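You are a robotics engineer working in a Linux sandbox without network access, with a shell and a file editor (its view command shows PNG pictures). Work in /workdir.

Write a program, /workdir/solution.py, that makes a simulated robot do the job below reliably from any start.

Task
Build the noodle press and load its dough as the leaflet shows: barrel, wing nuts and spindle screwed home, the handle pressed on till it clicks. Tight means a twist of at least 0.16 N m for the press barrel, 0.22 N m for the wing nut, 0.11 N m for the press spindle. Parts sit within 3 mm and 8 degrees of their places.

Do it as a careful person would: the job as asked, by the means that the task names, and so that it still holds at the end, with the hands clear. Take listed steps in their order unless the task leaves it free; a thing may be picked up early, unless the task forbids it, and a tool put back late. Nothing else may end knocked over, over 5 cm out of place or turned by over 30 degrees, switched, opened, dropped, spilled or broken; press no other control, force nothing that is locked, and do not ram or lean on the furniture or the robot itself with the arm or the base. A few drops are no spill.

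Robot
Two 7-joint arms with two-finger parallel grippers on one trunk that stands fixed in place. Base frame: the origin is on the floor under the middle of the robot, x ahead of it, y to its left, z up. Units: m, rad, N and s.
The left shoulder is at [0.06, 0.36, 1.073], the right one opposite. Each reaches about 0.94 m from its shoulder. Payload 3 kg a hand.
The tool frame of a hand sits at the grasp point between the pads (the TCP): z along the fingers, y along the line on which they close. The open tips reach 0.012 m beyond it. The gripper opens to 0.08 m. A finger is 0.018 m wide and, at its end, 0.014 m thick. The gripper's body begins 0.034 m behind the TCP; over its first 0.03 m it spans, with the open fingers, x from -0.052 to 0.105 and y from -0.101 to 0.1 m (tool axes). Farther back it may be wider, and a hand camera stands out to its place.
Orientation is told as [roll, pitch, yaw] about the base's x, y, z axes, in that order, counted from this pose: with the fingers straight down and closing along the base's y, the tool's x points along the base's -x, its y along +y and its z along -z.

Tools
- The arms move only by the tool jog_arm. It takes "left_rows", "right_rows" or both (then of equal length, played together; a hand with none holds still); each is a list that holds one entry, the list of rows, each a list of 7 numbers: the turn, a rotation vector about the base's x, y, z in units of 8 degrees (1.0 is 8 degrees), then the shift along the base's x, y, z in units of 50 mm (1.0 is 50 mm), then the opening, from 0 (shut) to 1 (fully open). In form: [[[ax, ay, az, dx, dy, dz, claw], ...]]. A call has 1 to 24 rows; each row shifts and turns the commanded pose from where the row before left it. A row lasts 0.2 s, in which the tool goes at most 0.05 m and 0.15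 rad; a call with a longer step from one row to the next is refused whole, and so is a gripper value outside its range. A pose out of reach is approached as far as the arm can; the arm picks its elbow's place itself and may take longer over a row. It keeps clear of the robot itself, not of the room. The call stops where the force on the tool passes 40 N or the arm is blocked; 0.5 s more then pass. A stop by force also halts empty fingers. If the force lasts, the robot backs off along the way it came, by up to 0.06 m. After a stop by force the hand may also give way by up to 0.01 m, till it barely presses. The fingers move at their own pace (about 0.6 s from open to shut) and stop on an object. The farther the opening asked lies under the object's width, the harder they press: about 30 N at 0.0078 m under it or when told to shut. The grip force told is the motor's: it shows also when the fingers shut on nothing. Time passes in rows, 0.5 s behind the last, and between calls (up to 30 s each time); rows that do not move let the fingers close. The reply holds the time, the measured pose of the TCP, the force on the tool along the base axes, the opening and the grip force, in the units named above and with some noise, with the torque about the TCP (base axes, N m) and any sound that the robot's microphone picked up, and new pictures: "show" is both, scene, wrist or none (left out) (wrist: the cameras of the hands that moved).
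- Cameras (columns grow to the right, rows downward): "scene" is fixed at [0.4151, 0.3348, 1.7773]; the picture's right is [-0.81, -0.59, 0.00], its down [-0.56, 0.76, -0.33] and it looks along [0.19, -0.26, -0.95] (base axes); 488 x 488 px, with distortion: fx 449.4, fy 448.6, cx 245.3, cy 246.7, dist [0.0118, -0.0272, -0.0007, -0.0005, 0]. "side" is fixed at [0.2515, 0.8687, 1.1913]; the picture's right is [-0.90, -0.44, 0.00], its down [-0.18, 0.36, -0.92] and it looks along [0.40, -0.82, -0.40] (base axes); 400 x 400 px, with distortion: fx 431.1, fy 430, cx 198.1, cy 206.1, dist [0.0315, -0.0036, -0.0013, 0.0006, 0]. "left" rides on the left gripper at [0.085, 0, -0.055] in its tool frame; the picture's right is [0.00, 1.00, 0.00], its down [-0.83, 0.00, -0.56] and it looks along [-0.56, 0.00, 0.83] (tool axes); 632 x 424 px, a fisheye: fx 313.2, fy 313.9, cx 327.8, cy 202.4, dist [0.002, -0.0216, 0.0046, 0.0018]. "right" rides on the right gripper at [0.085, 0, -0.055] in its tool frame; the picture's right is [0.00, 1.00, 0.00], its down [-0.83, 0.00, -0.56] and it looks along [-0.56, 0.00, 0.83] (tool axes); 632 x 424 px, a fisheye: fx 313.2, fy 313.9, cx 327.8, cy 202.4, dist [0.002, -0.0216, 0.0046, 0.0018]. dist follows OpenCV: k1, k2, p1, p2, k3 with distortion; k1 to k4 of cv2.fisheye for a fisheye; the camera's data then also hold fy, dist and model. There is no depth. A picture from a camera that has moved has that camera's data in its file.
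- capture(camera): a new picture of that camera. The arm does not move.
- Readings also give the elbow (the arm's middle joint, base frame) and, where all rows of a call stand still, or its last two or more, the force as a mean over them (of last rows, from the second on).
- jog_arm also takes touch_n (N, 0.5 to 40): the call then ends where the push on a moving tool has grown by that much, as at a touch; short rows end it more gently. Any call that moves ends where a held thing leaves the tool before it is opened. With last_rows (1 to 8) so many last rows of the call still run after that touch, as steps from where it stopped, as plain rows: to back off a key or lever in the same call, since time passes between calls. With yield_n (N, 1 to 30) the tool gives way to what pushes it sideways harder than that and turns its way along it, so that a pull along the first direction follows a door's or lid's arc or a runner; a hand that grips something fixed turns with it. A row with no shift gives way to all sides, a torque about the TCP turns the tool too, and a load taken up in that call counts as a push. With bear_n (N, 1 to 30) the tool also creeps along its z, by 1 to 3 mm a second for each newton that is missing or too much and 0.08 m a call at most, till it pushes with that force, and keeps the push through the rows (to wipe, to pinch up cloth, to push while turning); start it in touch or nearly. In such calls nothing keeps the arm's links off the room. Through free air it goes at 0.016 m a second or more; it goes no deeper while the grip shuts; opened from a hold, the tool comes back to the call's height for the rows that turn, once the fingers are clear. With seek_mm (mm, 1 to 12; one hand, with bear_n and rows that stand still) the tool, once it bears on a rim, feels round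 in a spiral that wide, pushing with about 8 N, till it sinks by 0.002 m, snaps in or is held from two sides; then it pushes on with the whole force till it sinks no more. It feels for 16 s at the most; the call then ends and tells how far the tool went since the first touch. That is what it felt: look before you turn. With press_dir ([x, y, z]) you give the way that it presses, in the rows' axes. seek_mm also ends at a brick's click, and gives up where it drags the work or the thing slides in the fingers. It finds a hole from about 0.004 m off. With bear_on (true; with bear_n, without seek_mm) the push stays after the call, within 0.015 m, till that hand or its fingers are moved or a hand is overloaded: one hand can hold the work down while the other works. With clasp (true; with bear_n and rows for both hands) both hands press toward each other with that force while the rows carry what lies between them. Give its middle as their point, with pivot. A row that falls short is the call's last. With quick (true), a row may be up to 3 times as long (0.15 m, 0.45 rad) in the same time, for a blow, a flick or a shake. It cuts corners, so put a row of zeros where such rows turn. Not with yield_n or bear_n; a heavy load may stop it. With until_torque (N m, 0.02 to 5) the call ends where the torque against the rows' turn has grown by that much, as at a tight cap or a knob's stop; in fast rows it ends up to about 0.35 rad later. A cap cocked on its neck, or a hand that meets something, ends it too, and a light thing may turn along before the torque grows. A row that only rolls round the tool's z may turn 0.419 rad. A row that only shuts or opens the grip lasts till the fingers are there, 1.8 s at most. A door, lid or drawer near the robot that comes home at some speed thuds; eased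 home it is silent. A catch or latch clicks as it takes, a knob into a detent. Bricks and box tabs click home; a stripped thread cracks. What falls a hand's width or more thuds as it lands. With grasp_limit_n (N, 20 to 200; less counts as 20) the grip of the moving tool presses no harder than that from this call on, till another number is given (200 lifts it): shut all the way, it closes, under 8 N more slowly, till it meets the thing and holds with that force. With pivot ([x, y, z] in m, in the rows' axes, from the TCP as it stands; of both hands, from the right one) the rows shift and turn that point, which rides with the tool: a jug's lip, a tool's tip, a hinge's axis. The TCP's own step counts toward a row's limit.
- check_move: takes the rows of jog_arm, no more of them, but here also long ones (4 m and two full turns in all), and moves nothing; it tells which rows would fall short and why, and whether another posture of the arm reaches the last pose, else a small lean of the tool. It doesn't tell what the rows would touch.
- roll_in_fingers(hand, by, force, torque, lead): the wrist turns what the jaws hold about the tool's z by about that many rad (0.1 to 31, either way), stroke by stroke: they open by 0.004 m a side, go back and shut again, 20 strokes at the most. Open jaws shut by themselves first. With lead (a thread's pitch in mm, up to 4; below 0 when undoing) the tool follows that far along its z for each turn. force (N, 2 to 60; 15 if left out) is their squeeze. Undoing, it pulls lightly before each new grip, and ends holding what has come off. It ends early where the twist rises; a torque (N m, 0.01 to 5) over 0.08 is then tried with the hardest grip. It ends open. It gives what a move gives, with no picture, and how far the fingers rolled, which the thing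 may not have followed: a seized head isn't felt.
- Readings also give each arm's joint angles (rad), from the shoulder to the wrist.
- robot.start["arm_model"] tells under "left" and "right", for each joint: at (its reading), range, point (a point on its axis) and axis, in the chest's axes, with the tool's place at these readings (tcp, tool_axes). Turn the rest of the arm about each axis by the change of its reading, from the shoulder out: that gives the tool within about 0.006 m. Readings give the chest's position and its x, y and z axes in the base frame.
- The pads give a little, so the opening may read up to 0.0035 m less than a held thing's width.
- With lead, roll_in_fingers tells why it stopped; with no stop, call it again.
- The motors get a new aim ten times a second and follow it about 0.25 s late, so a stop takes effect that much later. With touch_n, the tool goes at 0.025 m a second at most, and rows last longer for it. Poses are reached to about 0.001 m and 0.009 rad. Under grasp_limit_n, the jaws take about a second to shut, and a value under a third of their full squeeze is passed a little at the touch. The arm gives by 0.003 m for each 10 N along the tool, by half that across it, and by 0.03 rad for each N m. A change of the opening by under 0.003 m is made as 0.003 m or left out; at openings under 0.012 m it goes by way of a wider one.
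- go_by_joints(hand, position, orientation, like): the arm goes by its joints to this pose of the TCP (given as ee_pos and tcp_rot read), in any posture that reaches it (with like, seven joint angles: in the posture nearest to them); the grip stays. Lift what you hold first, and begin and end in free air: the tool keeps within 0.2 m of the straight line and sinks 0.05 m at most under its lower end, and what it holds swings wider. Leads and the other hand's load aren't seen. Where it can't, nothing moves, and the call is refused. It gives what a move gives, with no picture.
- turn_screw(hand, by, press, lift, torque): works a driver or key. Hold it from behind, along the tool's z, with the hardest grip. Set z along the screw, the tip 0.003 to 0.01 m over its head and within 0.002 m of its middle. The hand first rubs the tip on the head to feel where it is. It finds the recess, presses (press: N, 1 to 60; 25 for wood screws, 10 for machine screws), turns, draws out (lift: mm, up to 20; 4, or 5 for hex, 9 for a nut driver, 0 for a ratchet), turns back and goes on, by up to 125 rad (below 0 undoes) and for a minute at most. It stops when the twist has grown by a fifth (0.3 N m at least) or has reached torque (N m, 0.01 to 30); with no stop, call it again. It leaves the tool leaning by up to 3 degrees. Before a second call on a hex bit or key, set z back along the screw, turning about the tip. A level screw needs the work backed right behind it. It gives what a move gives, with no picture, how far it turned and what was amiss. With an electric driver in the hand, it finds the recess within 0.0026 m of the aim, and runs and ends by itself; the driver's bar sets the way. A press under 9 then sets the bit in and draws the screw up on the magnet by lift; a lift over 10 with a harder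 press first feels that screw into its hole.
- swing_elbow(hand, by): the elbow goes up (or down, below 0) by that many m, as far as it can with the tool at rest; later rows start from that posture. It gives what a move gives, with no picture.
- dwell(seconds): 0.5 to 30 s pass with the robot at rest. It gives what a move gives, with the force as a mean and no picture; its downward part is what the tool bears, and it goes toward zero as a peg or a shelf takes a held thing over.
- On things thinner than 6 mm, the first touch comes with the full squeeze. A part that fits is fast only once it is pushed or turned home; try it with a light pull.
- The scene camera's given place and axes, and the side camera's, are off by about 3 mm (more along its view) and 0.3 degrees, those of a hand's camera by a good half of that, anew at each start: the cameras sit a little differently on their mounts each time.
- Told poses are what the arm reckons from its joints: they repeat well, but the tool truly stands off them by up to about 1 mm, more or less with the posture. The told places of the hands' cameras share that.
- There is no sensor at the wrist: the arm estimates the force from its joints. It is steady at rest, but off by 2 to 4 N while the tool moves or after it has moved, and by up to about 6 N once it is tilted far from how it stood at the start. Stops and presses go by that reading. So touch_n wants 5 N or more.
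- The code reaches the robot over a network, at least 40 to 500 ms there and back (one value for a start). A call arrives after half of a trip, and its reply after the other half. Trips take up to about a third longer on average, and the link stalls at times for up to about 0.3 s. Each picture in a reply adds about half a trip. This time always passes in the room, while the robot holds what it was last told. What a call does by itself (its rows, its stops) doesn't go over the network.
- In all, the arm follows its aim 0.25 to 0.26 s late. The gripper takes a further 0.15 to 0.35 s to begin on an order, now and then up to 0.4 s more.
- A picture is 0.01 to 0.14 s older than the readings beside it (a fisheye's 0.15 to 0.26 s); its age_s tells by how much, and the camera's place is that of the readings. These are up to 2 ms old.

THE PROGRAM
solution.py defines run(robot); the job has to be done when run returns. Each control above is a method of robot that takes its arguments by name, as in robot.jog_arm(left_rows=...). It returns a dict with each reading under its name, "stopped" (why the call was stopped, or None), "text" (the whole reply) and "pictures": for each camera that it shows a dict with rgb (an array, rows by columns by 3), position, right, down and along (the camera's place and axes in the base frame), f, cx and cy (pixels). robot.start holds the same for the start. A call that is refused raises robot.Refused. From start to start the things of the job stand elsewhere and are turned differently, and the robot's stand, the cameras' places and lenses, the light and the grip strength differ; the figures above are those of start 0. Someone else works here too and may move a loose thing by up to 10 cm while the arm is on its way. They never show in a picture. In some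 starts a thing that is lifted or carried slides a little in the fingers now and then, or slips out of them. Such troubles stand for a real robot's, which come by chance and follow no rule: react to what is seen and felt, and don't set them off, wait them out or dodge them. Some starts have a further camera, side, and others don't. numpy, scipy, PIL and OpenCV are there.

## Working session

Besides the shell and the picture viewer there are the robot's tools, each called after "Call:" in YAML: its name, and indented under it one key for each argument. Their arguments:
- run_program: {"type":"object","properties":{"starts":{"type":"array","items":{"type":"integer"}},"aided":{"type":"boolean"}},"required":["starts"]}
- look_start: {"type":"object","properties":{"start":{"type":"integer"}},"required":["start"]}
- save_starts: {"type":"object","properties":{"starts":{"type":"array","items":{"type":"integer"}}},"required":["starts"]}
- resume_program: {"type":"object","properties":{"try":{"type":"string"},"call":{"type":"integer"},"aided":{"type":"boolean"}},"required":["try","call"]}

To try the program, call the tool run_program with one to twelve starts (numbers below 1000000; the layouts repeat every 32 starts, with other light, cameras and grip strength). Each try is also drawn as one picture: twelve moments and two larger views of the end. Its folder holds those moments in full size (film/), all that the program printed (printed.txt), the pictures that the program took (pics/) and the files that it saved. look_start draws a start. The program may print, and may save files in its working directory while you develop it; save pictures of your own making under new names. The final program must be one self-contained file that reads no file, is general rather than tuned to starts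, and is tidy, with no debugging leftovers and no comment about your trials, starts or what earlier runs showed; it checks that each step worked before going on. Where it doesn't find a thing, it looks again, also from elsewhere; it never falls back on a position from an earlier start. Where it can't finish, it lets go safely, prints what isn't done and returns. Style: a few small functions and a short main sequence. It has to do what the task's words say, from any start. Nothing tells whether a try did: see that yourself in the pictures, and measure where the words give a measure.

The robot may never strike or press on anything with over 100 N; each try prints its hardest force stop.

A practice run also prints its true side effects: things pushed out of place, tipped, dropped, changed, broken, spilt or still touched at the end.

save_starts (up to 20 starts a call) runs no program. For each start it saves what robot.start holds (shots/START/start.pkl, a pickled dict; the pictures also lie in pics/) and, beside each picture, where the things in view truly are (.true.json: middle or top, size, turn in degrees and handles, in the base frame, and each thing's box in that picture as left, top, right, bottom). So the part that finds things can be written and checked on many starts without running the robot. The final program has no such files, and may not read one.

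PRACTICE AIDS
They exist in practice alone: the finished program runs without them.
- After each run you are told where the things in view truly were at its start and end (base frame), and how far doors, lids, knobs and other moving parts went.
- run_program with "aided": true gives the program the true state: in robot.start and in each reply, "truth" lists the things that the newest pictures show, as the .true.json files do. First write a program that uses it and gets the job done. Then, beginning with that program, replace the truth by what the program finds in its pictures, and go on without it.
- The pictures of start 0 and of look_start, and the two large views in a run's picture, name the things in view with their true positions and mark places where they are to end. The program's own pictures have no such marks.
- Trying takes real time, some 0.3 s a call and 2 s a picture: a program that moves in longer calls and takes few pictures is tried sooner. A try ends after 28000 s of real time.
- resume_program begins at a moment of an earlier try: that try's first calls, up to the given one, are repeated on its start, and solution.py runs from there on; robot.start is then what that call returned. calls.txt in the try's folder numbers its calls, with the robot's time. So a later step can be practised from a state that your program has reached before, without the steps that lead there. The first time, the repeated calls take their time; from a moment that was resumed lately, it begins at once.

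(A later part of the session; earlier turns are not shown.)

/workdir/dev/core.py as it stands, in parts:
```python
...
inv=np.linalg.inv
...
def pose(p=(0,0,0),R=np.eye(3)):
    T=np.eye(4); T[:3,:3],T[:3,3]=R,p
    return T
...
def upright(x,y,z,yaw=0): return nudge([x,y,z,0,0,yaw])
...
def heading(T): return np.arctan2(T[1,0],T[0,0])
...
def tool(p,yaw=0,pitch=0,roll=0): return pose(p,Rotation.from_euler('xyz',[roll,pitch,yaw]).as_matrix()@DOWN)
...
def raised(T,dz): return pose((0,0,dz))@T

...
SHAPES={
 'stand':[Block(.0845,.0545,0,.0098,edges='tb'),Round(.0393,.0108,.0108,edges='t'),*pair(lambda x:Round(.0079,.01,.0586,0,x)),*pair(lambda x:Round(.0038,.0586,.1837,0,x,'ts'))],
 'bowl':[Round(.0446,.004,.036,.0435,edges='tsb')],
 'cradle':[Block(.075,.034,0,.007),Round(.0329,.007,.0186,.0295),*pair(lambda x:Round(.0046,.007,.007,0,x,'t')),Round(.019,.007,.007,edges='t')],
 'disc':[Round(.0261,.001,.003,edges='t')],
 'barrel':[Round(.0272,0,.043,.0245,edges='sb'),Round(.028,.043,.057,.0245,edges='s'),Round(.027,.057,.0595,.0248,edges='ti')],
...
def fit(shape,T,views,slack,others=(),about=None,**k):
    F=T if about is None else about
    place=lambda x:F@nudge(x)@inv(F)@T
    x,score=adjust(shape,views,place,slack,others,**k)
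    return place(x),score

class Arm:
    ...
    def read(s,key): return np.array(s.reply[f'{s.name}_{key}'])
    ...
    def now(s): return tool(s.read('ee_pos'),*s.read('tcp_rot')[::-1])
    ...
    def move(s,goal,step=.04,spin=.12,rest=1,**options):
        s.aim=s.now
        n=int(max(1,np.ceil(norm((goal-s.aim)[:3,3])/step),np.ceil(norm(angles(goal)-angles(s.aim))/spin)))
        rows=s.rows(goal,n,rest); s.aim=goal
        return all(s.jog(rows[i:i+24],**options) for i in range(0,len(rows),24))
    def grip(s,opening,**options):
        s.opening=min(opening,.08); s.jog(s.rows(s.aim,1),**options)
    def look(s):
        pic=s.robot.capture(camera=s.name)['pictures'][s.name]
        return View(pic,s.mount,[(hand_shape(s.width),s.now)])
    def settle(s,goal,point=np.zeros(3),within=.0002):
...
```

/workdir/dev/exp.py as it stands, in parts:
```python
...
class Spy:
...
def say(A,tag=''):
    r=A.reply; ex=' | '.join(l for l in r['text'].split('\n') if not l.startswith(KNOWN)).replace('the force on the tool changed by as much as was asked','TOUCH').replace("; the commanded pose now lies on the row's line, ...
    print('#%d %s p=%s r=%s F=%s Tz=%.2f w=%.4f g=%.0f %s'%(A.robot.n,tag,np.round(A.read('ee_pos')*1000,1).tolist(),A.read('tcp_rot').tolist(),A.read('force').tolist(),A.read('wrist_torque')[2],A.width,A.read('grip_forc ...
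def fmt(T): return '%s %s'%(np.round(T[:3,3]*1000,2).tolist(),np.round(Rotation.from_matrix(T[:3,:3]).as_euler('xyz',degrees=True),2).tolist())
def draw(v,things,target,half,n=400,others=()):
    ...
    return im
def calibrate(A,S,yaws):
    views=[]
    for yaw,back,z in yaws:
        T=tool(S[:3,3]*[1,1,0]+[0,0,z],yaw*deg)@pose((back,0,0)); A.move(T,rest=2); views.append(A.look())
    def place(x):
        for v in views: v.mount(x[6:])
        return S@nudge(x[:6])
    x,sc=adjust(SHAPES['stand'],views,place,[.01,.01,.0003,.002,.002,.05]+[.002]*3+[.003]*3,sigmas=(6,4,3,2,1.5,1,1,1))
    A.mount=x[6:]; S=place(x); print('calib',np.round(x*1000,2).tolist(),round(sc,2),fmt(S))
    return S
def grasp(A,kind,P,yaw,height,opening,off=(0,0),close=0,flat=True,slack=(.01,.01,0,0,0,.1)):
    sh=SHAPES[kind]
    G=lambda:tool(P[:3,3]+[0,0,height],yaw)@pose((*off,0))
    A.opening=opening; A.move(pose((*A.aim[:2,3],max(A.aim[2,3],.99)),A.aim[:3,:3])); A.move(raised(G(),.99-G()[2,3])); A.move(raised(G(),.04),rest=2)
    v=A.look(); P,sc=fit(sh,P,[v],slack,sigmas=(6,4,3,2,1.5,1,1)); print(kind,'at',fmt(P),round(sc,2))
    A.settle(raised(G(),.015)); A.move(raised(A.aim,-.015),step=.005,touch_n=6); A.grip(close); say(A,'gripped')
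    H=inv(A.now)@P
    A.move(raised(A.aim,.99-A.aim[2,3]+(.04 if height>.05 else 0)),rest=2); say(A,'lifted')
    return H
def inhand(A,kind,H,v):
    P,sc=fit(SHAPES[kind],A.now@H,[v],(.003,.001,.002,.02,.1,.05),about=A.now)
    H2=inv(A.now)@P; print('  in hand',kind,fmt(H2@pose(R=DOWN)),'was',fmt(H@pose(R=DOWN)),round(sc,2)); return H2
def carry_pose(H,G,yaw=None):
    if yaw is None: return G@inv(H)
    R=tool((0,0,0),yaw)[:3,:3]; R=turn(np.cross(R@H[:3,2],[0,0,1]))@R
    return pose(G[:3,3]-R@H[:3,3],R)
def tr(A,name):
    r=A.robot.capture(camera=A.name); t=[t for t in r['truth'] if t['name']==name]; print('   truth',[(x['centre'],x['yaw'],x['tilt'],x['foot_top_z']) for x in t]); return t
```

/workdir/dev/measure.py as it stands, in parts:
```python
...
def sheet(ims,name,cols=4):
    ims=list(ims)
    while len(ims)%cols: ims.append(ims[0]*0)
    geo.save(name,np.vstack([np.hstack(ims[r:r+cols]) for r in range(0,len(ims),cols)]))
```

Call:
resume_program:
  try: "runs/009_start5"
  call: 154
  aided: true

```text
start 5: the program ran to its end; ended at 368 s after 93 calls; force stops 0; side effects: none; picture: runs/010_start5/film.png
truly, at the start (base frame, m): press stand middle [0.526, 0.063, 0.832], turned -95.0 degrees; noodle bowl middle [0.505, 0.41, 0.762], turned -90.0 degrees; barrel cradle middle [0.402, 0.374, 0.762], turned -90.0 degrees; noodle disc middle [0.403, 0.246, 0.755], turned -90.0 degrees; press piston middle [0.4, -0.285, 0.758], turned -90.0 degrees; press bridge middle [0.488, 0.496, 0.749], turned -176.0 degrees; dough lump middle [0.4, -0.117, 0.756], turned -90.0 degrees; spacer tube middle [0.595, -0.11, 0.789], turned -90.0 degrees; dough lump middle [0.4, -0.192, 0.756], turned -90.0 degrees; spacer tube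 middle [0.595, -0.165, 0.789], turned -90.0 degrees; press barrel middle [0.5, 0.275, 0.774], turned -90.0 degrees; wing nut middle [0.49, -0.115, 0.754], turned -90.0 degrees; wing nut middle [0.49, -0.28, 0.754], turned -90.0 degrees; press spindle middle [0.515, -0.205, 0.782], turned -90.0 degrees; press handle middle [0.595, -0.255, 0.753], turned -90.0 degrees; red tray middle [0.495, -0.2, 0.755], turned -90.0 degrees
truly, at the end (base frame, m): press stand middle [0.526, 0.063, 0.832], turned -95.0 degrees; noodle bowl middle [0.526, 0.063, 0.77], turned -94.0 degrees; barrel cradle middle [0.526, 0.063, 0.809], turned -95.0 degrees; noodle disc middle [0.527, 0.064, 0.81], turned -156.0 degrees; press piston middle [0.526, 0.063, 0.85], turned -42.0 degrees; press bridge middle [0.488, 0.496, 0.749], turned -176.0 degrees; dough lump middle [0.4, -0.117, 0.756], turned -90.0 degrees; spacer tube middle [0.595, -0.11, 0.789], turned -90.0 degrees; dough lump middle [0.524, 0.063, 0.824], turned -43.0 degrees; spacer tube middle [0.595, -0.165, 0.789], turned -90.0 degrees; press barrel middle [0.526, 0.063, 0.842], turned -132.0 degrees; wing nut middle [0.49, -0.115, 0.754], turned -90.0 degrees; wing nut middle [0.49, -0.28, 0.754], turned -90.0 degrees; press spindle middle [0.515, -0.205, 0.782], turned -90.0 degrees; press handle middle [0.595, -0.255, 0.753], turned -90.0 degrees; blue tray middle [0.488, 0.335, 0.746], turned -90.0 degrees
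.25, 2.5, 2.34, 0.88, 0.75, 0.59] 0.47 [527.02, 62.38, 740.01] [0.08, 0.02, -95.37]
dough at [402.65, -116.93, 744.0] [0.0, 0.0, -0.0] 0.65
#23 gripped p=[403.0, -117.3, 770.7] r=[0.005, 0.002, -0.002] F=[1.0, -0.2, 0.2] Tz=0.13 w=0.0403 g=0 
#24 lifted p=[402.1, -116.5, 990.3] r=[-0.007, -0.002, -0.003] F=[-0.3, 0.4, -1.6] Tz=-0.02 w=0.0400 g=0 
  in hand dough [0.16, 0.1, 27.18] [0.52, -0.07, -0.11] was [0.3, 0.24, 26.7] [0.29, -0.11, -0.11] 0.22
  stand [527.41, 63.32, 740.01] [0.08, 0.02, -95.29] 0.73
#33 dough down p=[528.7, 63.2, 885.0] r=[0.012, 0.007, 0.813] F=[-0.4, -1.1, 0.7] Tz=0.02 w=0.0400 g=0 stopped in row 13 (right hand): TOUCH
[-0.03, 0.91, 117.81] [0.22, 0.4, 141.98]
#35 open p=[527.4, 62.9, 886.1] r=[0.012, 0.009, 0.813] F=[-0.7, -0.9, -1.2] Tz=0.05 w=0.0580 g=0 
   truth [([0.4, -0.117, 0.756], -90.0, 0, [0.744, 0.768]), ([0.4, -0.192, 0.756], -90.0, 0, [0.744, 0.768])]
dough at [401.83, -192.31, 744.0] [0.0, 0.0, -0.0] 0.62
#50 gripped p=[402.1, -191.7, 771.5] r=[-0.002, -0.002, 0.002] F=[0.4, 0.4, -0.2] Tz=0.12 w=0.0385 g=2 
#51 lifted p=[402.4, -192.7, 989.5] r=[-0.002, 0.003, 0.003] F=[-0.8, -0.8, -2.1] Tz=-0.06 w=0.0385 g=1 
  in hand dough [-1.93, -0.57, 28.13] [0.68, -6.07, 0.33] was [0.32, -0.56, 27.5] [-0.11, 0.11, 0.12] 0.47
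  stand [527.25, 63.29, 740.01] [0.08, 0.02, -95.36] 0.7
#60 dough down p=[528.2, 64.3, 885.7] r=[0.012, 0.107, 0.812] F=[0.5, 0.1, 0.2] Tz=0.03 w=0.0385 g=1 stopped in row 13 (right hand): TOUCH
[-0.14, 0.53, 117.5] [0.02, 0.13, 141.48]
#62 open p=[528.3, 64.2, 886.6] r=[0.012, 0.107, 0.812] F=[1.1, 0.1, -0.8] Tz=-0.02 w=0.0585 g=0 
   truth [([0.4, -0.117, 0.756], -90.0, 0, [0.744, 0.768]), ([0.524, 0.062, 0.824], -43.0, 0, [0.812, 0.836])]
piston at [401.39, -285.57, 744.0] [0.0, 0.0, -0.01] 0.55
#77 gripped p=[401.7, -284.9, 771.0] r=[0.003, 0.002, 0.002] F=[0.0, -0.5, -0.6] Tz=0.17 w=0.0175 g=30 
#78 lifted p=[401.1, -284.6, 989.7] r=[0.0, -0.002, 0.004] F=[-0.4, 0.4, -2.7] Tz=0.11 w=0.0175 g=30 
  in hand piston [-1.05, -0.35, 27.69] [0.19, -1.52, 0.14] was [0.26, -0.75, 27.0] [0.17, -0.11, 0.12] 0.48
  stand [527.04, 63.34, 740.01] [0.08, 0.02, -95.29] 0.68
#87 piston down p=[526.4, 63.7, 884.2] r=[0.002, 0.024, 0.808] F=[-0.2, -0.3, -0.4] Tz=0.04 w=0.0175 g=30 stopped in row 13 (right hand): TOUCH
[-0.46, -0.03, 116.48] [-0.02, -0.08, 141.45]
#89 open p=[526.5, 63.6, 884.7] r=[0.0, 0.024, 0.808] F=[-0.8, -0.1, -0.6] Tz=-0.01 w=0.0305 g=0 
   truth [([0.526, 0.063, 0.85], -42.0, 0, [0.836, 0.865])]
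```

```bash
cd /workdir; tail -3 runs/010_start5/calls.txt
cat > solution.py <<'EOF'
import sys; sys.path.insert(0,'/workdir/dev')
from exp import *
def run(robot):
    robot=Spy(robot); L=Arm(robot,'left'); R=Arm(robot,'right'); ims=[]
    R.opening=.058
    R.move(tool((.4,-.117,1.0))); R.move(tool((.4,-.117,.8))); R.settle(tool((.4,-.117,.769)))
    for w in (.040,.039,.038,.037,.036,.035):
        R.grip(w); say(R,'grip %.3f'%w); R.move(R.now,rest=3); say(R,'  later'); R.grip(.05)
    ims.append(draw(R.look(),[],[.4,-.117,.756],.05))
    R.move(raised(R.now,.1)); tr(R,'dough lump')
    measure.sheet(ims,'t.png',1)
EOF
```

```text
245 365.7 s capture
246 366.0 s capture
247 367.5 s jog_arm
```

Call:
resume_program:
  try: "runs/010_start5"
  call: 247
  aided: true

```text
start 5: the program ran to its end; ended at 404 s after 28 calls; force stops 0; side effects: none; picture: runs/011_start5/film.png
truly, at the start (base frame, m): press stand middle [0.526, 0.063, 0.832], turned -95.0 degrees; noodle bowl middle [0.505, 0.41, 0.762], turned -90.0 degrees; barrel cradle middle [0.402, 0.374, 0.762], turned -90.0 degrees; noodle disc middle [0.403, 0.246, 0.755], turned -90.0 degrees; press piston middle [0.4, -0.285, 0.758], turned -90.0 degrees; press bridge middle [0.488, 0.496, 0.749], turned -176.0 degrees; dough lump middle [0.4, -0.117, 0.756], turned -90.0 degrees; spacer tube middle [0.595, -0.11, 0.789], turned -90.0 degrees; dough lump middle [0.4, -0.192, 0.756], turned -90.0 degrees; spacer tube middle [0.595, -0.165, 0.789], turned -90.0 degrees; press barrel middle [0.5, 0.275, 0.774], turned -90.0 degrees; wing nut middle [0.49, -0.115, 0.754], turned -90.0 degrees; wing nut middle [0.49, -0.28, 0.754], turned -90.0 degrees; press spindle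 middle [0.515, -0.205, 0.782], turned -90.0 degrees; press handle middle [0.595, -0.255, 0.753], turned -90.0 degrees; red tray middle [0.495, -0.2, 0.755], turned -90.0 degrees
truly, at the end (base frame, m): press stand middle [0.526, 0.063, 0.832], turned -95.0 degrees; noodle bowl middle [0.526, 0.063, 0.77], turned -94.0 degrees; barrel cradle middle [0.526, 0.063, 0.809], turned -95.0 degrees; press piston middle [0.526, 0.063, 0.85], turned -42.0 degrees; press bridge middle [0.488, 0.496, 0.749], turned -176.0 degrees; dough lump middle [0.4, -0.117, 0.756], turned -99.0 degrees; spacer tube middle [0.595, -0.11, 0.789], turned -90.0 degrees; dough lump middle [0.524, 0.063, 0.824], turned -43.0 degrees; spacer tube middle [0.595, -0.165, 0.789], turned -90.0 degrees; press barrel middle [0.526, 0.063, 0.842], turned -132.0 degrees; wing nut middle [0.49, -0.115, 0.754], turned -90.0 degrees; wing nut middle [0.49, -0.28, 0.754], turned -90.0 degrees; press spindle middle [0.515, -0.205, 0.782], turned -90.0 degrees; press handle middle [0.595, -0.255, 0.753], turned -90.0 degrees; red tray middle [0.495, -0.2, 0.755], turned -90.0 degrees; blue tray middle [0.488, 0.335, 0.746], turned -90.0 degrees
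#8 grip 0.040 p=[400.1, -116.9, 769.0] r=[0.002, -0.002, 0.003] F=[0.7, -0.7, -1.6] Tz=0.02 w=0.0393 g=2 stopped in row 1 (right hand): the held thing left the tool; the commanded pose is now the measured one
#9   later p=[400.1, -116.9, 769.0] r=[0.002, -0.002, 0.003] F=[0.8, -0.7, -1.5] Tz=0.03 w=0.0393 g=2 
#11 grip 0.039 p=[400.1, -116.9, 768.9] r=[0.002, -0.002, 0.003] F=[0.9, -0.6, -1.5] Tz=0.01 w=0.0390 g=1 stopped in row 1 (right hand): the held thing left the tool; the commanded pose is now the measured one
#12   later p=[400.1, -116.9, 768.9] r=[0.002, -0.002, 0.003] F=[0.6, -0.5, -1.5] Tz=0.01 w=0.0390 g=2 
#14 grip 0.038 p=[400.1, -116.9, 768.8] r=[0.002, -0.002, 0.003] F=[0.6, -0.4, -1.0] Tz=0.02 w=0.0385 g=2 
#15   later p=[400.1, -116.9, 768.8] r=[0.002, -0.002, 0.003] F=[0.6, -0.2, -1.2] Tz=0.01 w=0.0385 g=2 
#17 grip 0.037 p=[400.1, -116.9, 768.7] r=[0.002, -0.002, 0.003] F=[0.7, -0.4, -1.3] Tz=0.02 w=0.0375 g=3 
#18   later p=[400.1, -116.9, 768.7] r=[0.002, -0.002, 0.003] F=[0.5, -0.4, -1.1] Tz=0.01 w=0.0375 g=3 
#20 grip 0.036 p=[400.4, -117.4, 769.3] r=[0.0, -0.002, 0.003] F=[0.9, -2.0, 0.8] Tz=0.03 w=0.0302 g=12 stopped in row 1 (right hand): the held thing left the tool; the commanded pose is now the measured one
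#21   later p=[400.4, -117.4, 769.2] r=[0.002, -0.002, 0.003] F=[0.3, -0.6, -1.3] Tz=0.04 w=0.0360 g=0 
#23 grip 0.035 p=[400.4, -117.4, 769.1] r=[0.002, -0.002, 0.003] F=[0.1, -0.7, -1.3] Tz=0.02 w=0.0355 g=2 
#24   later p=[400.4, -117.4, 769.1] r=[0.002, -0.002, 0.003] F=[0.4, -0.4, -1.2] Tz=0.03 w=0.0355 g=2 
   truth [([0.4, -0.117, 0.756], -99.0, 0, [0.744, 0.768]), ([0.524, 0.063, 0.824], -43.0, 0, [0.812, 0.836])]
```

```bash
cd /workdir; python3 -c "
import pickle
L=pickle.load(open('runs/011_start5/log.pkl','rb'))
for i in (6,7,13,19,20): print(L[i][1], L[i][2]['text'],'\n')
" | cut -c1-300 | grep -v -E '^(left|chest)'
cat > solution.py <<'EOF'
import sys; sys.path.insert(0,'/workdir/dev')
from exp import *
def run(robot):
    robot=Spy(robot); L=Arm(robot,'left'); R=Arm(robot,'right'); ims=[]
    R.opening=.058
    R.move(tool((.4,-.117,1.0))); R.move(tool((.4,-.117,.8))); R.settle(tool((.4,-.117,.769)))
    for k in range(8):
        R.grip(.0465)
        for w in (.043,.040,.0368):
            R.grip(w); say(R,'grip %.4f'%w)
        R.grip(.055)
    ims.append(draw(R.look(),[],[.4,-.117,.756],.05))
    R.move(raised(R.now,.1)); R.move(tool((.4,-.192,.85))); R.settle(tool((.4,-.192,.769)))
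    R.grip(0,grasp_limit_n=20); say(R,'20N'); R.grip(.055)
    for w in (.043,.040,.0368,.033,.03):
        R.grip(w); say(R,'grip %.4f'%w)
    R.grip(.055); R.move(raised(R.now,.02)); ims.append(draw(R.look(),[],[.4,-.192,.756],.05))
    R.move(raised(R.now,.1)); tr(R,'dough lump')
    measure.sheet(ims,'t.png',2)
EOF
```

```text
{'right_rows': [[[-2.506690353696289e-05, -0.025066895181329634, 0.010026740525691634, 0.0, 0.0, 0.012799999999999478, 0.725], [-3.5111119904985415e-19, -1.077604865848041e-15, -5.387438531817517e-19, 0.0, 0.0, 0.0, 0.725]]]} time: 377.5
right_ee_pos: [0.4001, -0.1169, 0.7691]
right_tcp_rot: [0.002, -0.002, 0.003]
right_force: [0.8, -0.6, -1.0]
right_wrist_torque: [0.29, 0.12, 0.02]
right_gripper_width: 0.0585
right_grip_force: 0.1
right_joint angles: [-1.581, -0.534, 2.398, 2.532, 1.082, 0.4, -0.161]
right_elbow: [0.1179, -0.1469, 1.3141]
right joints allow a turn about the tool's z of: [2.269, -3.84]

{'right_rows': [[[0.0, 0.0, 0.0, 0.0, 0.0, 0.0, 0.5]]]} time: 378.9
right_ee_pos: [0.4001, -0.1169, 0.769]
right_tcp_rot: [0.002, -0.002, 0.003]
right_force: [0.7, -0.7, -1.6]
right_mean force: [0.61, -0.54, -1.25]
right_wrist_torque: [0.3, 0.1, 0.02]
right_gripper_width: 0.0393
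right_grip_force: 1.5
right_joint angles: [-1.581, -0.534, 2.398, 2.532, 1.084, 0.4, -0.161]
right_elbow: [0.1179, -0.1469, 1.3141]
right joints allow a turn about the tool's z of: [2.269, -3.84]
stopped in row 1 (right hand): the held thing left the tool; the commanded pose is now the measured one 

{'right_rows': [[[0.0, 0.0, 0.0, 0.0, 0.0, 0.0, 0.475]]]} time: 386.9
right_ee_pos: [0.4001, -0.1169, 0.7688]
right_tcp_rot: [0.002, -0.002, 0.003]
right_force: [0.6, -0.4, -1.0]
right_mean force: [0.61, -0.51, -1.15]
right_wrist_torque: [0.28, 0.09, 0.02]
right_gripper_width: 0.0385
right_grip_force: 1.6
right_joint angles: [-1.581, -0.536, 2.4, 2.532, 1.084, 0.4, -0.161]
right_elbow: [0.1179, -0.1469, 1.3141]
right joints allow a turn about the tool's z of: [2.269, -3.84]

{'right_rows': [[[0.0, 0.0, 0.0, 0.0, 0.0, 0.0, 0.44999999999999996]]]} time: 395.1
right_ee_pos: [0.4004, -0.1174, 0.7693]
right_tcp_rot: [0.0, -0.002, 0.003]
right_force: [0.9, -2.0, 0.8]
right_mean force: [0.66, -0.65, -0.8]
right_wrist_torque: [0.24, 0.07, 0.03]
right_gripper_width: 0.0302
right_grip_force: 11.8
right_joint angles: [-1.58, -0.534, 2.396, 2.532, 1.082, 0.4, -0.159]
right_elbow: [0.1179, -0.1469, 1.3141]
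right joints allow a turn about the tool's z of: [2.269, -3.84]
stopped in row 1 (right hand): the held thing left the tool; the commanded pose is now the measured one 

{'right_rows': [[[0.0, 0.0, 0.0, 0.0, 0.0, 0.0, 0.44999999999999996], [4.734841247654819e-18, -1.577851721154518e-15, -1.761322498415788e-24, 0.0, 0.0, 0.0, 0.44999999999999996], [0.0, 0.0, 0.0, 0.0, 0.0, 0.0, 0.44999999999999996], [0.0, 0.0, 0.0, 0.0, 0.0, 0.0, 0.44999999999999996]]]} time: 397.1
right_ee_pos: [0.4004, -0.1174, 0.7692]
right_tcp_rot: [0.002, -0.002, 0.003]
right_force: [0.3, -0.6, -1.3]
right_mean force: [0.33, -0.47, -1.3]
right_wrist_torque: [0.28, 0.06, 0.04]
right_gripper_width: 0.036
right_grip_force: 0.0
right_joint angles: [-1.581, -0.534, 2.398, 2.532, 1.084, 0.401, -0.162]
right_elbow: [0.118, -0.1481, 1.3142]
right joints allow a turn about the tool's z of: [2.269, -3.84]
```

Call:
run_program:
  starts: [5]
  aided: true

```text
start 5: the program ran to its end; ended at 84 s after 67 calls; force stops 0; side effects: none; picture: runs/012_start5/film.png
truly, at the start (base frame, m): press stand middle [0.526, 0.063, 0.832], turned -95.0 degrees; noodle bowl middle [0.505, 0.41, 0.762], turned -90.0 degrees; barrel cradle middle [0.402, 0.374, 0.762], turned -90.0 degrees; noodle disc middle [0.403, 0.246, 0.755], turned -90.0 degrees; press piston middle [0.4, -0.285, 0.758], turned -90.0 degrees; press bridge middle [0.488, 0.496, 0.749], turned -176.0 degrees; dough lump middle [0.4, -0.117, 0.756], turned -90.0 degrees; spacer tube middle [0.595, -0.11, 0.789], turned -90.0 degrees; dough lump middle [0.4, -0.192, 0.756], turned -90.0 degrees; spacer tube middle [0.595, -0.165, 0.789], turned -90.0 degrees; press barrel middle [0.5, 0.275, 0.774], turned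 -90.0 degrees; wing nut middle [0.49, -0.115, 0.754], turned -90.0 degrees; wing nut middle [0.49, -0.28, 0.754], turned -90.0 degrees; press spindle middle [0.515, -0.205, 0.782], turned -90.0 degrees; press handle middle [0.595, -0.255, 0.753], turned -90.0 degrees; red tray middle [0.495, -0.2, 0.755], turned -90.0 degrees
truly, at the end (base frame, m): press stand middle [0.526, 0.063, 0.832], turned -95.0 degrees; noodle bowl middle [0.505, 0.41, 0.762], turned -90.0 degrees; barrel cradle middle [0.402, 0.374, 0.762], turned -90.0 degrees; noodle disc middle [0.403, 0.246, 0.755], turned -90.0 degrees; press piston middle [0.4, -0.285, 0.758], turned -90.0 degrees; press bridge middle [0.488, 0.496, 0.749], turned -176.0 degrees; dough lump middle [0.399, -0.117, 0.756], turned -95.0 degrees; spacer tube middle [0.595, -0.11, 0.789], turned -90.0 degrees; dough lump middle [0.4, -0.192, 0.756], turned -82.0 degrees; spacer tube middle [0.595, -0.165, 0.789], turned -90.0 degrees; press barrel middle [0.5, 0.275, 0.774], turned -90.0 degrees; wing nut middle [0.49, -0.115, 0.754], turned -90.0 degrees; wing nut middle [0.49, -0.28, 0.754], turned -90.0 degrees; press spindle middle [0.515, -0.205, 0.782], turned -90.0 degrees; press handle middle [0.595, -0.255, 0.753], turned -90.0 degrees; red tray middle [0.495, -0.2, 0.755], turned -90.0 degrees
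, 0.002] F=[-0.5, -0.3, -0.6] Tz=0.10 w=0.0362 g=1 stopped in row 1 (right hand): the held thing left the tool; the commanded pose is now the measured one
#34 grip 0.0430 p=[399.9, -117.4, 768.4] r=[-0.002, 0.007, 0.002] F=[-0.4, -0.1, -0.7] Tz=0.10 w=0.0432 g=0 
#35 grip 0.0400 p=[399.9, -117.3, 768.4] r=[-0.002, 0.007, 0.002] F=[-0.4, -0.1, -0.8] Tz=0.10 w=0.0403 g=0 
#36 grip 0.0368 p=[399.9, -117.4, 768.4] r=[-0.002, 0.007, 0.002] F=[-0.4, -0.1, -0.8] Tz=0.10 w=0.0360 g=2 stopped in row 1 (right hand): the held thing left the tool; the commanded pose is now the measured one
#39 grip 0.0430 p=[399.9, -117.3, 768.4] r=[-0.002, 0.007, 0.002] F=[-0.4, 0.0, -0.9] Tz=0.11 w=0.0430 g=0 
#40 grip 0.0400 p=[399.9, -117.3, 768.4] r=[-0.002, 0.007, 0.002] F=[-0.5, -0.2, -0.6] Tz=0.10 w=0.0400 g=0 
#41 grip 0.0368 p=[399.9, -117.4, 768.4] r=[-0.002, 0.007, 0.002] F=[-0.5, -0.3, -1.0] Tz=0.10 w=0.0305 g=10 stopped in row 1 (right hand): the held thing left the tool; the commanded pose is now the measured one
#44 grip 0.0430 p=[399.9, -117.4, 768.4] r=[-0.002, 0.007, 0.002] F=[-0.6, -0.2, -0.8] Tz=0.11 w=0.0432 g=0 
#45 grip 0.0400 p=[399.9, -117.3, 768.4] r=[-0.002, 0.007, 0.002] F=[-0.6, -0.2, -0.6] Tz=0.11 w=0.0403 g=0 
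#46 grip 0.0368 p=[399.9, -117.3, 768.4] r=[-0.002, 0.007, 0.002] F=[-0.6, -0.3, -0.8] Tz=0.09 w=0.0367 g=1 stopped in row 1 (right hand): the held thing left the tool; the commanded pose is now the measured one
#56 20N p=[400.4, -192.0, 769.6] r=[0.0, -0.002, 0.003] F=[0.9, -0.2, -1.7] Tz=0.14 w=0.0343 g=8 
#58 grip 0.0430 p=[400.3, -191.9, 768.9] r=[0.0, -0.002, 0.003] F=[-0.2, -0.5, -0.4] Tz=0.18 w=0.0435 g=0 
#59 grip 0.0400 p=[400.3, -191.9, 768.9] r=[0.0, -0.002, 0.003] F=[-0.1, -0.7, -0.4] Tz=0.18 w=0.0405 g=0 
#60 grip 0.0368 p=[400.3, -191.9, 768.8] r=[0.0, 0.0, 0.003] F=[-0.3, -0.6, -0.7] Tz=0.19 w=0.0370 g=1 stopped in row 1 (right hand): the held thing left the tool; the commanded pose is now the measured one
#61 grip 0.0330 p=[400.3, -192.0, 769.5] r=[-0.002, -0.002, 0.003] F=[0.1, -0.2, 0.2] Tz=0.16 w=0.0280 g=14 stopped in row 1 (right hand): the held thing left the tool; the commanded pose is now the measured one
#62 grip 0.0300 p=[400.8, -192.0, 771.7] r=[-0.001, -0.007, 0.004] F=[0.4, -0.7, -1.2] Tz=0.04 w=0.0297 g=0 stopped in row 1 (right hand): the held thing left the tool; the commanded pose is now the measured one
   truth [([0.399, -0.117, 0.756], -95.0, 0, [0.744, 0.768]), ([0.4, -0.192, 0.756], -82.0, 0, [0.744, 0.768])]
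```

```bash
cd /workdir; cat runs/012_start5/printed.txt | cut -c1-170
```

```text
#9 grip 0.0430 p=[399.8, -117.0, 768.6] r=[-0.002, 0.007, 0.002] F=[-0.5, 0.0, -0.9] Tz=0.15 w=0.0430 g=0 
#10 grip 0.0400 p=[399.9, -117.4, 768.5] r=[-0.002, 0.007, 0.002] F=[-0.5, 0.0, -0.9] Tz=0.13 w=0.0403 g=1 
#11 grip 0.0368 p=[399.9, -117.4, 768.5] r=[-0.002, 0.007, 0.002] F=[-0.5, -0.2, -1.0] Tz=0.13 w=0.0365 g=3 stopped in row 1 (right hand): the held thing left the tool; t
#14 grip 0.0430 p=[399.9, -117.3, 768.5] r=[-0.002, 0.007, 0.002] F=[-0.5, 0.1, -0.7] Tz=0.13 w=0.0435 g=0 
#15 grip 0.0400 p=[399.9, -117.4, 768.5] r=[-0.002, 0.007, 0.002] F=[-0.5, 0.1, -1.1] Tz=0.14 w=0.0393 g=1 stopped in row 1 (right hand): the held thing left the tool; th
#16 grip 0.0368 p=[399.9, -117.3, 768.5] r=[-0.002, 0.007, 0.002] F=[-0.4, 0.1, -1.3] Tz=0.12 w=0.0333 g=18 stopped in row 1 (right hand): the held thing left the tool; t
#19 grip 0.0430 p=[399.9, -117.3, 768.5] r=[-0.002, 0.007, 0.002] F=[-0.4, -0.1, -0.9] Tz=0.11 w=0.0435 g=0 
#20 grip 0.0400 p=[399.9, -117.3, 768.5] r=[-0.002, 0.007, 0.002] F=[-0.4, -0.1, -0.6] Tz=0.10 w=0.0405 g=0 
#21 grip 0.0368 p=[399.9, -117.4, 768.4] r=[-0.002, 0.007, 0.002] F=[-0.5, -0.4, -0.8] Tz=0.09 w=0.0362 g=2 stopped in row 1 (right hand): the held thing left the tool; t
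#24 grip 0.0430 p=[399.9, -117.4, 768.4] r=[-0.002, 0.007, 0.002] F=[-0.6, -0.2, -0.8] Tz=0.10 w=0.0432 g=0 
#25 grip 0.0400 p=[399.9, -117.4, 768.4] r=[-0.002, 0.007, 0.002] F=[-0.5, -0.3, -0.7] Tz=0.10 w=0.0403 g=0 
#26 grip 0.0368 p=[399.9, -117.4, 768.4] r=[-0.002, 0.007, 0.002] F=[-0.6, -0.3, -0.8] Tz=0.11 w=0.0367 g=1 stopped in row 1 (right hand): the held thing left the tool; t
#29 grip 0.0430 p=[399.9, -117.3, 768.4] r=[-0.002, 0.007, 0.002] F=[-0.5, -0.2, -0.8] Tz=0.10 w=0.0428 g=0 
#30 grip 0.0400 p=[399.9, -117.3, 768.4] r=[-0.002, 0.007, 0.002] F=[-0.3, -0.2, -0.7] Tz=0.10 w=0.0398 g=0 
#31 grip 0.0368 p=[399.9, -117.3, 768.4] r=[-0.002, 0.007, 0.002] F=[-0.5, -0.3, -0.6] Tz=0.10 w=0.0362 g=1 stopped in row 1 (right hand): the held thing left the tool; t
#34 grip 0.0430 p=[399.9, -117.4, 768.4] r=[-0.002, 0.007, 0.002] F=[-0.4, -0.1, -0.7] Tz=0.10 w=0.0432 g=0 
#35 grip 0.0400 p=[399.9, -117.3, 768.4] r=[-0.002, 0.007, 0.002] F=[-0.4, -0.1, -0.8] Tz=0.10 w=0.0403 g=0 
#36 grip 0.0368 p=[399.9, -117.4, 768.4] r=[-0.002, 0.007, 0.002] F=[-0.4, -0.1, -0.8] Tz=0.10 w=0.0360 g=2 stopped in row 1 (right hand): the held thing left the tool; t
#39 grip 0.0430 p=[399.9, -117.3, 768.4] r=[-0.002, 0.007, 0.002] F=[-0.4, 0.0, -0.9] Tz=0.11 w=0.0430 g=0 
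#40 grip 0.0400 p=[399.9, -117.3, 768.4] r=[-0.002, 0.007, 0.002] F=[-0.5, -0.2, -0.6] Tz=0.10 w=0.0400 g=0 
#41 grip 0.0368 p=[399.9, -117.4, 768.4] r=[-0.002, 0.007, 0.002] F=[-0.5, -0.3, -1.0] Tz=0.10 w=0.0305 g=10 stopped in row 1 (right hand): the held thing left the tool; 
#44 grip 0.0430 p=[399.9, -117.4, 768.4] r=[-0.002, 0.007, 0.002] F=[-0.6, -0.2, -0.8] Tz=0.11 w=0.0432 g=0 
#45 grip 0.0400 p=[399.9, -117.3, 768.4] r=[-0.002, 0.007, 0.002] F=[-0.6, -0.2, -0.6] Tz=0.11 w=0.0403 g=0 
#46 grip 0.0368 p=[399.9, -117.3, 768.4] r=[-0.002, 0.007, 0.002] F=[-0.6, -0.3, -0.8] Tz=0.09 w=0.0367 g=1 stopped in row 1 (right hand): the held thing left the tool; t
#56 20N p=[400.4, -192.0, 769.6] r=[0.0, -0.002, 0.003] F=[0.9, -0.2, -1.7] Tz=0.14 w=0.0343 g=8 
#58 grip 0.0430 p=[400.3, -191.9, 768.9] r=[0.0, -0.002, 0.003] F=[-0.2, -0.5, -0.4] Tz=0.18 w=0.0435 g=0 
#59 grip 0.0400 p=[400.3, -191.9, 768.9] r=[0.0, -0.002, 0.003] F=[-0.1, -0.7, -0.4] Tz=0.18 w=0.0405 g=0 
#60 grip 0.0368 p=[400.3, -191.9, 768.8] r=[0.0, 0.0, 0.003] F=[-0.3, -0.6, -0.7] Tz=0.19 w=0.0370 g=1 stopped in row 1 (right hand): the held thing left the tool; the co
#61 grip 0.0330 p=[400.3, -192.0, 769.5] r=[-0.002, -0.002, 0.003] F=[0.1, -0.2, 0.2] Tz=0.16 w=0.0280 g=14 stopped in row 1 (right hand): the held thing left the tool; t
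#62 grip 0.0300 p=[400.8, -192.0, 771.7] r=[-0.001, -0.007, 0.004] F=[0.4, -0.7, -1.2] Tz=0.04 w=0.0297 g=0 stopped in row 1 (right hand): the held thing left the tool; t
   truth [([0.399, -0.117, 0.756], -95.0, 0, [0.744, 0.768]), ([0.4, -0.192, 0.756], -82.0, 0, [0.744, 0.768])]
```

```bash
cd /workdir
cat > solution.py <<'EOF'
import sys; sys.path.insert(0,'/workdir/dev')
from exp import *
def run(robot):
    robot=Spy(robot); L=Arm(robot,'left'); R=Arm(robot,'right'); ims=[]
    R.opening=.058
    R.move(tool((.4,-.117,1.0))); R.move(tool((.4,-.117,.8))); R.settle(tool((.4,-.117,.765)))
    for w in (.041,.040,.039,.038):
        R.grip(w+.0032); R.grip(w); say(R,'grip %.4f'%w); R.move(raised(R.now,.01),step=.005,rest=3); say(R,'up'); tr(R,'dough lump'); R.move(raised(R.now,-.01),step=.005); R.grip(.055)
    R.move(raised(R.now,.02)); ims.append(draw(R.look(),[],[.4,-.117,.756],.05))
    R.move(raised(R.now,.1)); R.move(tool((.4,-.192,.85))); R.settle(tool((.4,-.192,.765)))
    R.grip(0); say(R,'30N'); R.move(R.now,rest=10); say(R,'30N');  ims.append(draw(R.look(),[],[.4,-.192,.756],.05)); R.grip(.055)
    R.move(raised(R.now,.02)); ims.append(draw(R.look(),[],[.4,-.192,.756],.05))
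    R.move(raised(R.now,.1)); tr(R,'dough lump')
    measure.sheet(ims,'t.png',3)
EOF
```

```text
(no output)
```

Call:
run_program:
  starts: [5]
  aided: true

```text
start 5: the program ran to its end; ended at 58 s after 48 calls; force stops 0; side effects: none; picture: runs/013_start5/film.png
truly, at the start (base frame, m): press stand middle [0.526, 0.063, 0.832], turned -95.0 degrees; noodle bowl middle [0.505, 0.41, 0.762], turned -90.0 degrees; barrel cradle middle [0.402, 0.374, 0.762], turned -90.0 degrees; noodle disc middle [0.403, 0.246, 0.755], turned -90.0 degrees; press piston middle [0.4, -0.285, 0.758], turned -90.0 degrees; press bridge middle [0.488, 0.496, 0.749], turned -176.0 degrees; dough lump middle [0.4, -0.117, 0.756], turned -90.0 degrees; spacer tube middle [0.595, -0.11, 0.789], turned -90.0 degrees; dough lump middle [0.4, -0.192, 0.756], turned -90.0 degrees; spacer tube middle [0.595, -0.165, 0.789], turned -90.0 degrees; press barrel middle [0.5, 0.275, 0.774], turned -90.0 degrees; wing nut middle [0.49, -0.115, 0.754], turned -90.0 degrees; wing nut middle [0.49, -0.28, 0.754], turned -90.0 degrees; press spindle middle [0.515, -0.205, 0.782], turned -90.0 degrees; press handle middle [0.595, -0.255, 0.753], turned -90.0 degrees; red tray middle [0.495, -0.2, 0.755], turned -90.0 degrees
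truly, at the end (base frame, m): press stand middle [0.526, 0.063, 0.832], turned -95.0 degrees; noodle bowl middle [0.505, 0.41, 0.762], turned -90.0 degrees; barrel cradle middle [0.402, 0.374, 0.762], turned -90.0 degrees; noodle disc middle [0.403, 0.246, 0.755], turned -90.0 degrees; press piston middle [0.4, -0.285, 0.758], turned -90.0 degrees; press bridge middle [0.488, 0.496, 0.749], turned -176.0 degrees; dough lump middle [0.401, -0.116, 0.756], turned -90.0 degrees; spacer tube middle [0.595, -0.11, 0.789], turned -90.0 degrees; dough lump middle [0.4, -0.192, 0.756], turned -90.0 degrees; spacer tube middle [0.595, -0.165, 0.789], turned -90.0 degrees; press barrel middle [0.5, 0.275, 0.774], turned -90.0 degrees; wing nut middle [0.49, -0.115, 0.754], turned -90.0 degrees; wing nut middle [0.49, -0.28, 0.754], turned -90.0 degrees; press spindle middle [0.515, -0.205, 0.782], turned -90.0 degrees; press handle middle [0.595, -0.255, 0.753], turned -90.0 degrees; red tray middle [0.495, -0.2, 0.755], turned -90.0 degrees
#9 grip 0.0410 p=[400.3, -116.8, 765.1] r=[0.0, 0.0, 0.0] F=[0.3, -1.0, -1.3] Tz=0.09 w=0.0340 g=8 
#10 up p=[400.2, -116.8, 775.0] r=[0.0, 0.0, 0.0] F=[0.7, -0.6, -1.3] Tz=0.02 w=0.0413 g=1 
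   truth [([0.4, -0.117, 0.765], -90.0, 0, [0.752, 0.777]), ([0.4, -0.192, 0.756], -90.0, 0, [0.744, 0.768])]
#15 grip 0.0400 p=[401.0, -116.3, 765.2] r=[0.0, 0.0, 0.0] F=[0.1, -0.2, 0.5] Tz=0.25 w=0.0390 g=1 stopped in row 1 (right hand): the held thing left the tool; the commanded pose is now the measured one
#16 up p=[400.9, -116.4, 775.0] r=[0.0, 0.0, 0.0] F=[0.8, -0.9, -2.3] Tz=0.00 w=0.0390 g=2 
   truth [([0.4, -0.116, 0.766], -90.0, 0, [0.754, 0.778]), ([0.4, -0.192, 0.756], -90.0, 0, [0.744, 0.768])]
#21 grip 0.0390 p=[401.1, -116.3, 764.7] r=[-0.002, 0.0, 0.0] F=[0.8, 0.1, -0.2] Tz=-0.14 w=0.0325 g=10 stopped in row 1 (right hand): the held thing left the tool; the commanded pose is now the measured one
#22 up p=[401.2, -116.2, 774.3] r=[0.0, 0.0, 0.0] F=[0.3, 0.0, -2.0] Tz=0.11 w=0.0390 g=2 
   truth [([0.401, -0.116, 0.765], -90.0, 0, [0.753, 0.777]), ([0.4, -0.192, 0.756], -90.0, 0, [0.744, 0.768])]
#27 grip 0.0380 p=[401.3, -116.0, 764.7] r=[-0.002, 0.0, 0.0] F=[-0.3, -0.6, 0.0] Tz=0.24 w=0.0375 g=2 stopped in row 1 (right hand): the held thing left the tool; the commanded pose is now the measured one
#28 up p=[401.4, -115.9, 774.6] r=[-0.002, 0.0, 0.0] F=[0.4, -0.6, -0.7] Tz=0.13 w=0.0375 g=2 
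   truth [([0.401, -0.116, 0.766], -90.0, 0, [0.754, 0.778]), ([0.4, -0.192, 0.756], -90.0, 0, [0.744, 0.768])]
#41 30N p=[399.8, -192.2, 765.4] r=[-0.002, 0.0, 0.0] F=[0.7, 0.5, -1.2] Tz=0.04 w=0.0215 g=25 
#42 30N p=[399.8, -192.2, 765.4] r=[-0.002, 0.0, 0.0] F=[0.5, 0.3, -1.0] Tz=0.05 w=0.0168 g=19 
   truth [([0.401, -0.116, 0.756], -90.0, 0, [0.744, 0.768]), ([0.4, -0.192, 0.756], -90.0, 0, [0.744, 0.768])]
```

```bash
cd /workdir; cat runs/013_start5/printed.txt | cut -c1-170
```

```text
#9 grip 0.0410 p=[400.3, -116.8, 765.1] r=[0.0, 0.0, 0.0] F=[0.3, -1.0, -1.3] Tz=0.09 w=0.0340 g=8 
#10 up p=[400.2, -116.8, 775.0] r=[0.0, 0.0, 0.0] F=[0.7, -0.6, -1.3] Tz=0.02 w=0.0413 g=1 
   truth [([0.4, -0.117, 0.765], -90.0, 0, [0.752, 0.777]), ([0.4, -0.192, 0.756], -90.0, 0, [0.744, 0.768])]
#15 grip 0.0400 p=[401.0, -116.3, 765.2] r=[0.0, 0.0, 0.0] F=[0.1, -0.2, 0.5] Tz=0.25 w=0.0390 g=1 stopped in row 1 (right hand): the held thing left the tool; the comman
#16 up p=[400.9, -116.4, 775.0] r=[0.0, 0.0, 0.0] F=[0.8, -0.9, -2.3] Tz=0.00 w=0.0390 g=2 
   truth [([0.4, -0.116, 0.766], -90.0, 0, [0.754, 0.778]), ([0.4, -0.192, 0.756], -90.0, 0, [0.744, 0.768])]
#21 grip 0.0390 p=[401.1, -116.3, 764.7] r=[-0.002, 0.0, 0.0] F=[0.8, 0.1, -0.2] Tz=-0.14 w=0.0325 g=10 stopped in row 1 (right hand): the held thing left the tool; the c
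#22 up p=[401.2, -116.2, 774.3] r=[0.0, 0.0, 0.0] F=[0.3, 0.0, -2.0] Tz=0.11 w=0.0390 g=2 
   truth [([0.401, -0.116, 0.765], -90.0, 0, [0.753, 0.777]), ([0.4, -0.192, 0.756], -90.0, 0, [0.744, 0.768])]
#27 grip 0.0380 p=[401.3, -116.0, 764.7] r=[-0.002, 0.0, 0.0] F=[-0.3, -0.6, 0.0] Tz=0.24 w=0.0375 g=2 stopped in row 1 (right hand): the held thing left the tool; the co
#28 up p=[401.4, -115.9, 774.6] r=[-0.002, 0.0, 0.0] F=[0.4, -0.6, -0.7] Tz=0.13 w=0.0375 g=2 
   truth [([0.401, -0.116, 0.766], -90.0, 0, [0.754, 0.778]), ([0.4, -0.192, 0.756], -90.0, 0, [0.744, 0.768])]
#41 30N p=[399.8, -192.2, 765.4] r=[-0.002, 0.0, 0.0] F=[0.7, 0.5, -1.2] Tz=0.04 w=0.0215 g=25 
#42 30N p=[399.8, -192.2, 765.4] r=[-0.002, 0.0, 0.0] F=[0.5, 0.3, -1.0] Tz=0.05 w=0.0168 g=19 
   truth [([0.401, -0.116, 0.756], -90.0, 0, [0.744, 0.768]), ([0.4, -0.192, 0.756], -90.0, 0, [0.744, 0.768])]
```

View /workdir/view/t.png

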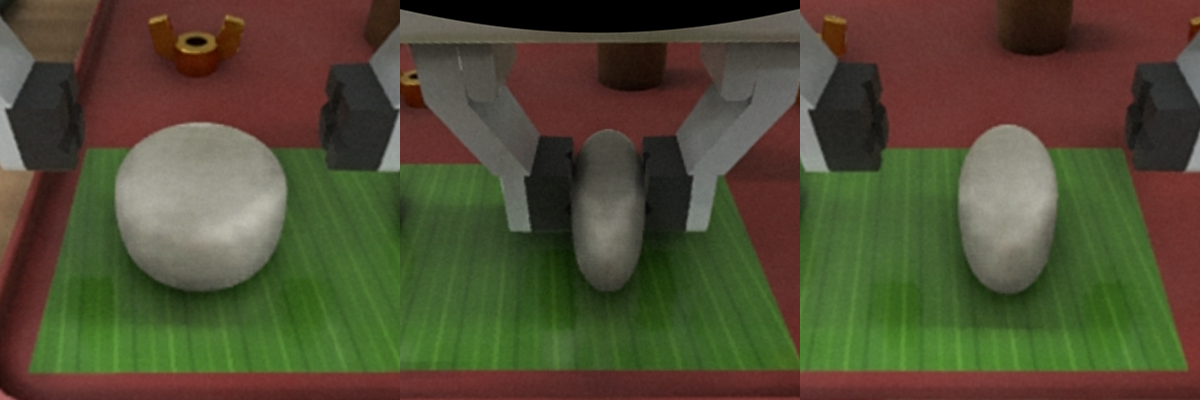

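```bash
cd /workdir
python3 - <<'EOF'
s=open('dev/exp.py').read()
s=s.replace("def calibrate(A,S,yaws):","def calibrate(A,S,yaws,others=()):").replace("[.002]*3+[.003]*3,sigmas","[.002]*3+[.003]*3,others,sigmas")
s=s.replace("A.grip(close); say(A,'gripped')","A.grip(close); A.move(A.now,rest=3); say(A,'gripped')")
open('dev/exp.py','w').write(s)
EOF
cat > solution.py <<'EOF'
import sys; sys.path.insert(0,'/workdir/dev')
from exp import *
def run(robot):
    robot=Spy(robot); L=Arm(robot,'left'); R=Arm(robot,'right'); ims=[]
    S,H,L.mount=pickle.load(open('/workdir/dev/state008.pkl','rb')); sy=heading(S); SL=S
    L.grip(.07); L.move(raised(L.now,.16),step=.03); L.move(tool((.42,.42,1.03)))
    R.reply=L.reply
    built=[(SHAPES[k],S@pose((0,0,z))) for k,z in (('bowl',.012),('cradle',.06),('barrel',.072))]
    S=calibrate(R,S,[(-60,.06,1.04),(0,.07,1.02),(60,.06,1.04),(110,.06,1.02)],built)
    def look_both(A,kind,H,S):
        v=A.look(); H=inhand(A,kind,H,v)
        S2,sc=fit(SHAPES['stand'],S,[v],(.003,.003,0,0,0,.02),[(SHAPES[kind],A.now@H)]+built); print('  stand',fmt(S2),round(sc,2))
        ims.append(draw(v,[(SHAPES[kind],A.now@H),(SHAPES['stand'],S2)],A.now[:3,3]-[0,0,.04],.09,others=built))
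        return H,S2
    y=sy+180*deg-38*deg
    for kind,name,xy,h,op,cl in (('dough','dough lump',(.4,-.117),.021,.058,.039),('dough','dough lump',(.4,-.192),.021,.058,.039),('piston','press piston',(.4,-.285),.027,.03,0)):
        H=grasp(R,kind,upright(*xy,.744),0,h,op,close=cl)
        R.move(carry_pose(H,S@pose((0,0,.22)),y)); R.move(carry_pose(H,S@pose((0,0,.15)),y),rest=2); H,S=look_both(R,kind,H,S)
        R.settle(carry_pose(H,S@pose((0,0,.136)),y),H[:3,3]); R.move(raised(R.aim,-.024),step=.002,touch_n=5); say(R,kind+' down'); print(fmt(inv(S)@R.now@H))
        R.move(raised(R.now,.001)); R.grip(op); say(R,'open'); R.move(raised(R.now,.05),rest=2); tr(R,name); R.move(raised(R.now,.08))
    y=sy+180*deg
    for x,xy in ((-.06,(.595,-.11)),(.06,(.595,-.165))):
        H=grasp(R,'spacer',upright(*xy,.744),90*deg,.088,.032)
        R.move(raised(R.now,.02))
        R.move(carry_pose(H,S@pose((x,0,.215)),y)); R.move(carry_pose(H,S@pose((x,.02,.195)),y),rest=2); H,S=look_both(R,'spacer',H,S)
        R.settle(carry_pose(H,S@pose((x,0,.188)),y),H[:3,3]); R.move(raised(R.aim,-.012),step=.002,touch_n=6); say(R,'thread'); print(fmt(inv(S)@R.now@H))
        if R.reply['stopped']: break
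        R.move(raised(R.now,-.115),step=.006,touch_n=8); say(R,'down'); print(fmt(inv(S)@R.now@H))
        R.grip(.03); R.move(raised(R.now,.12)); tr(R,'spacer tube'); built.append((SHAPES['spacer'],S@pose((x,0,.068))))
    SR=S; R.move(tool((.42,-.33,1.03))); L.reply=R.reply; S=SL
    H=grasp(L,'bridge',upright(.488,.496,.74,-176*deg),4*deg,.023,.04)
    H=H@upright(0,0,0,np.pi)
    L.move(carry_pose(H,S@pose((0,.035,.2))),rest=2); H,S=look_both(L,'bridge',H,S)
    L.settle(carry_pose(H,S@pose((0,0,.188))),H[:3,3]); say(L,'settled'); print(fmt(inv(S)@L.now@H))
    L.move(raised(L.aim,-.035),step=.002,touch_n=6); say(L,'thread'); print(fmt(inv(S)@L.now@H))
    L.grip(.04); L.move(raised(L.now,.1)); tr(L,'press bridge'); L.move(tool((.42,.42,1.03)))
    pickle.dump((S,SR,L.mount,R.mount),open('/workdir/dev/state014.pkl','wb'))
    measure.sheet(ims,'t.png',3)
EOF
```

```text
(no output)
```

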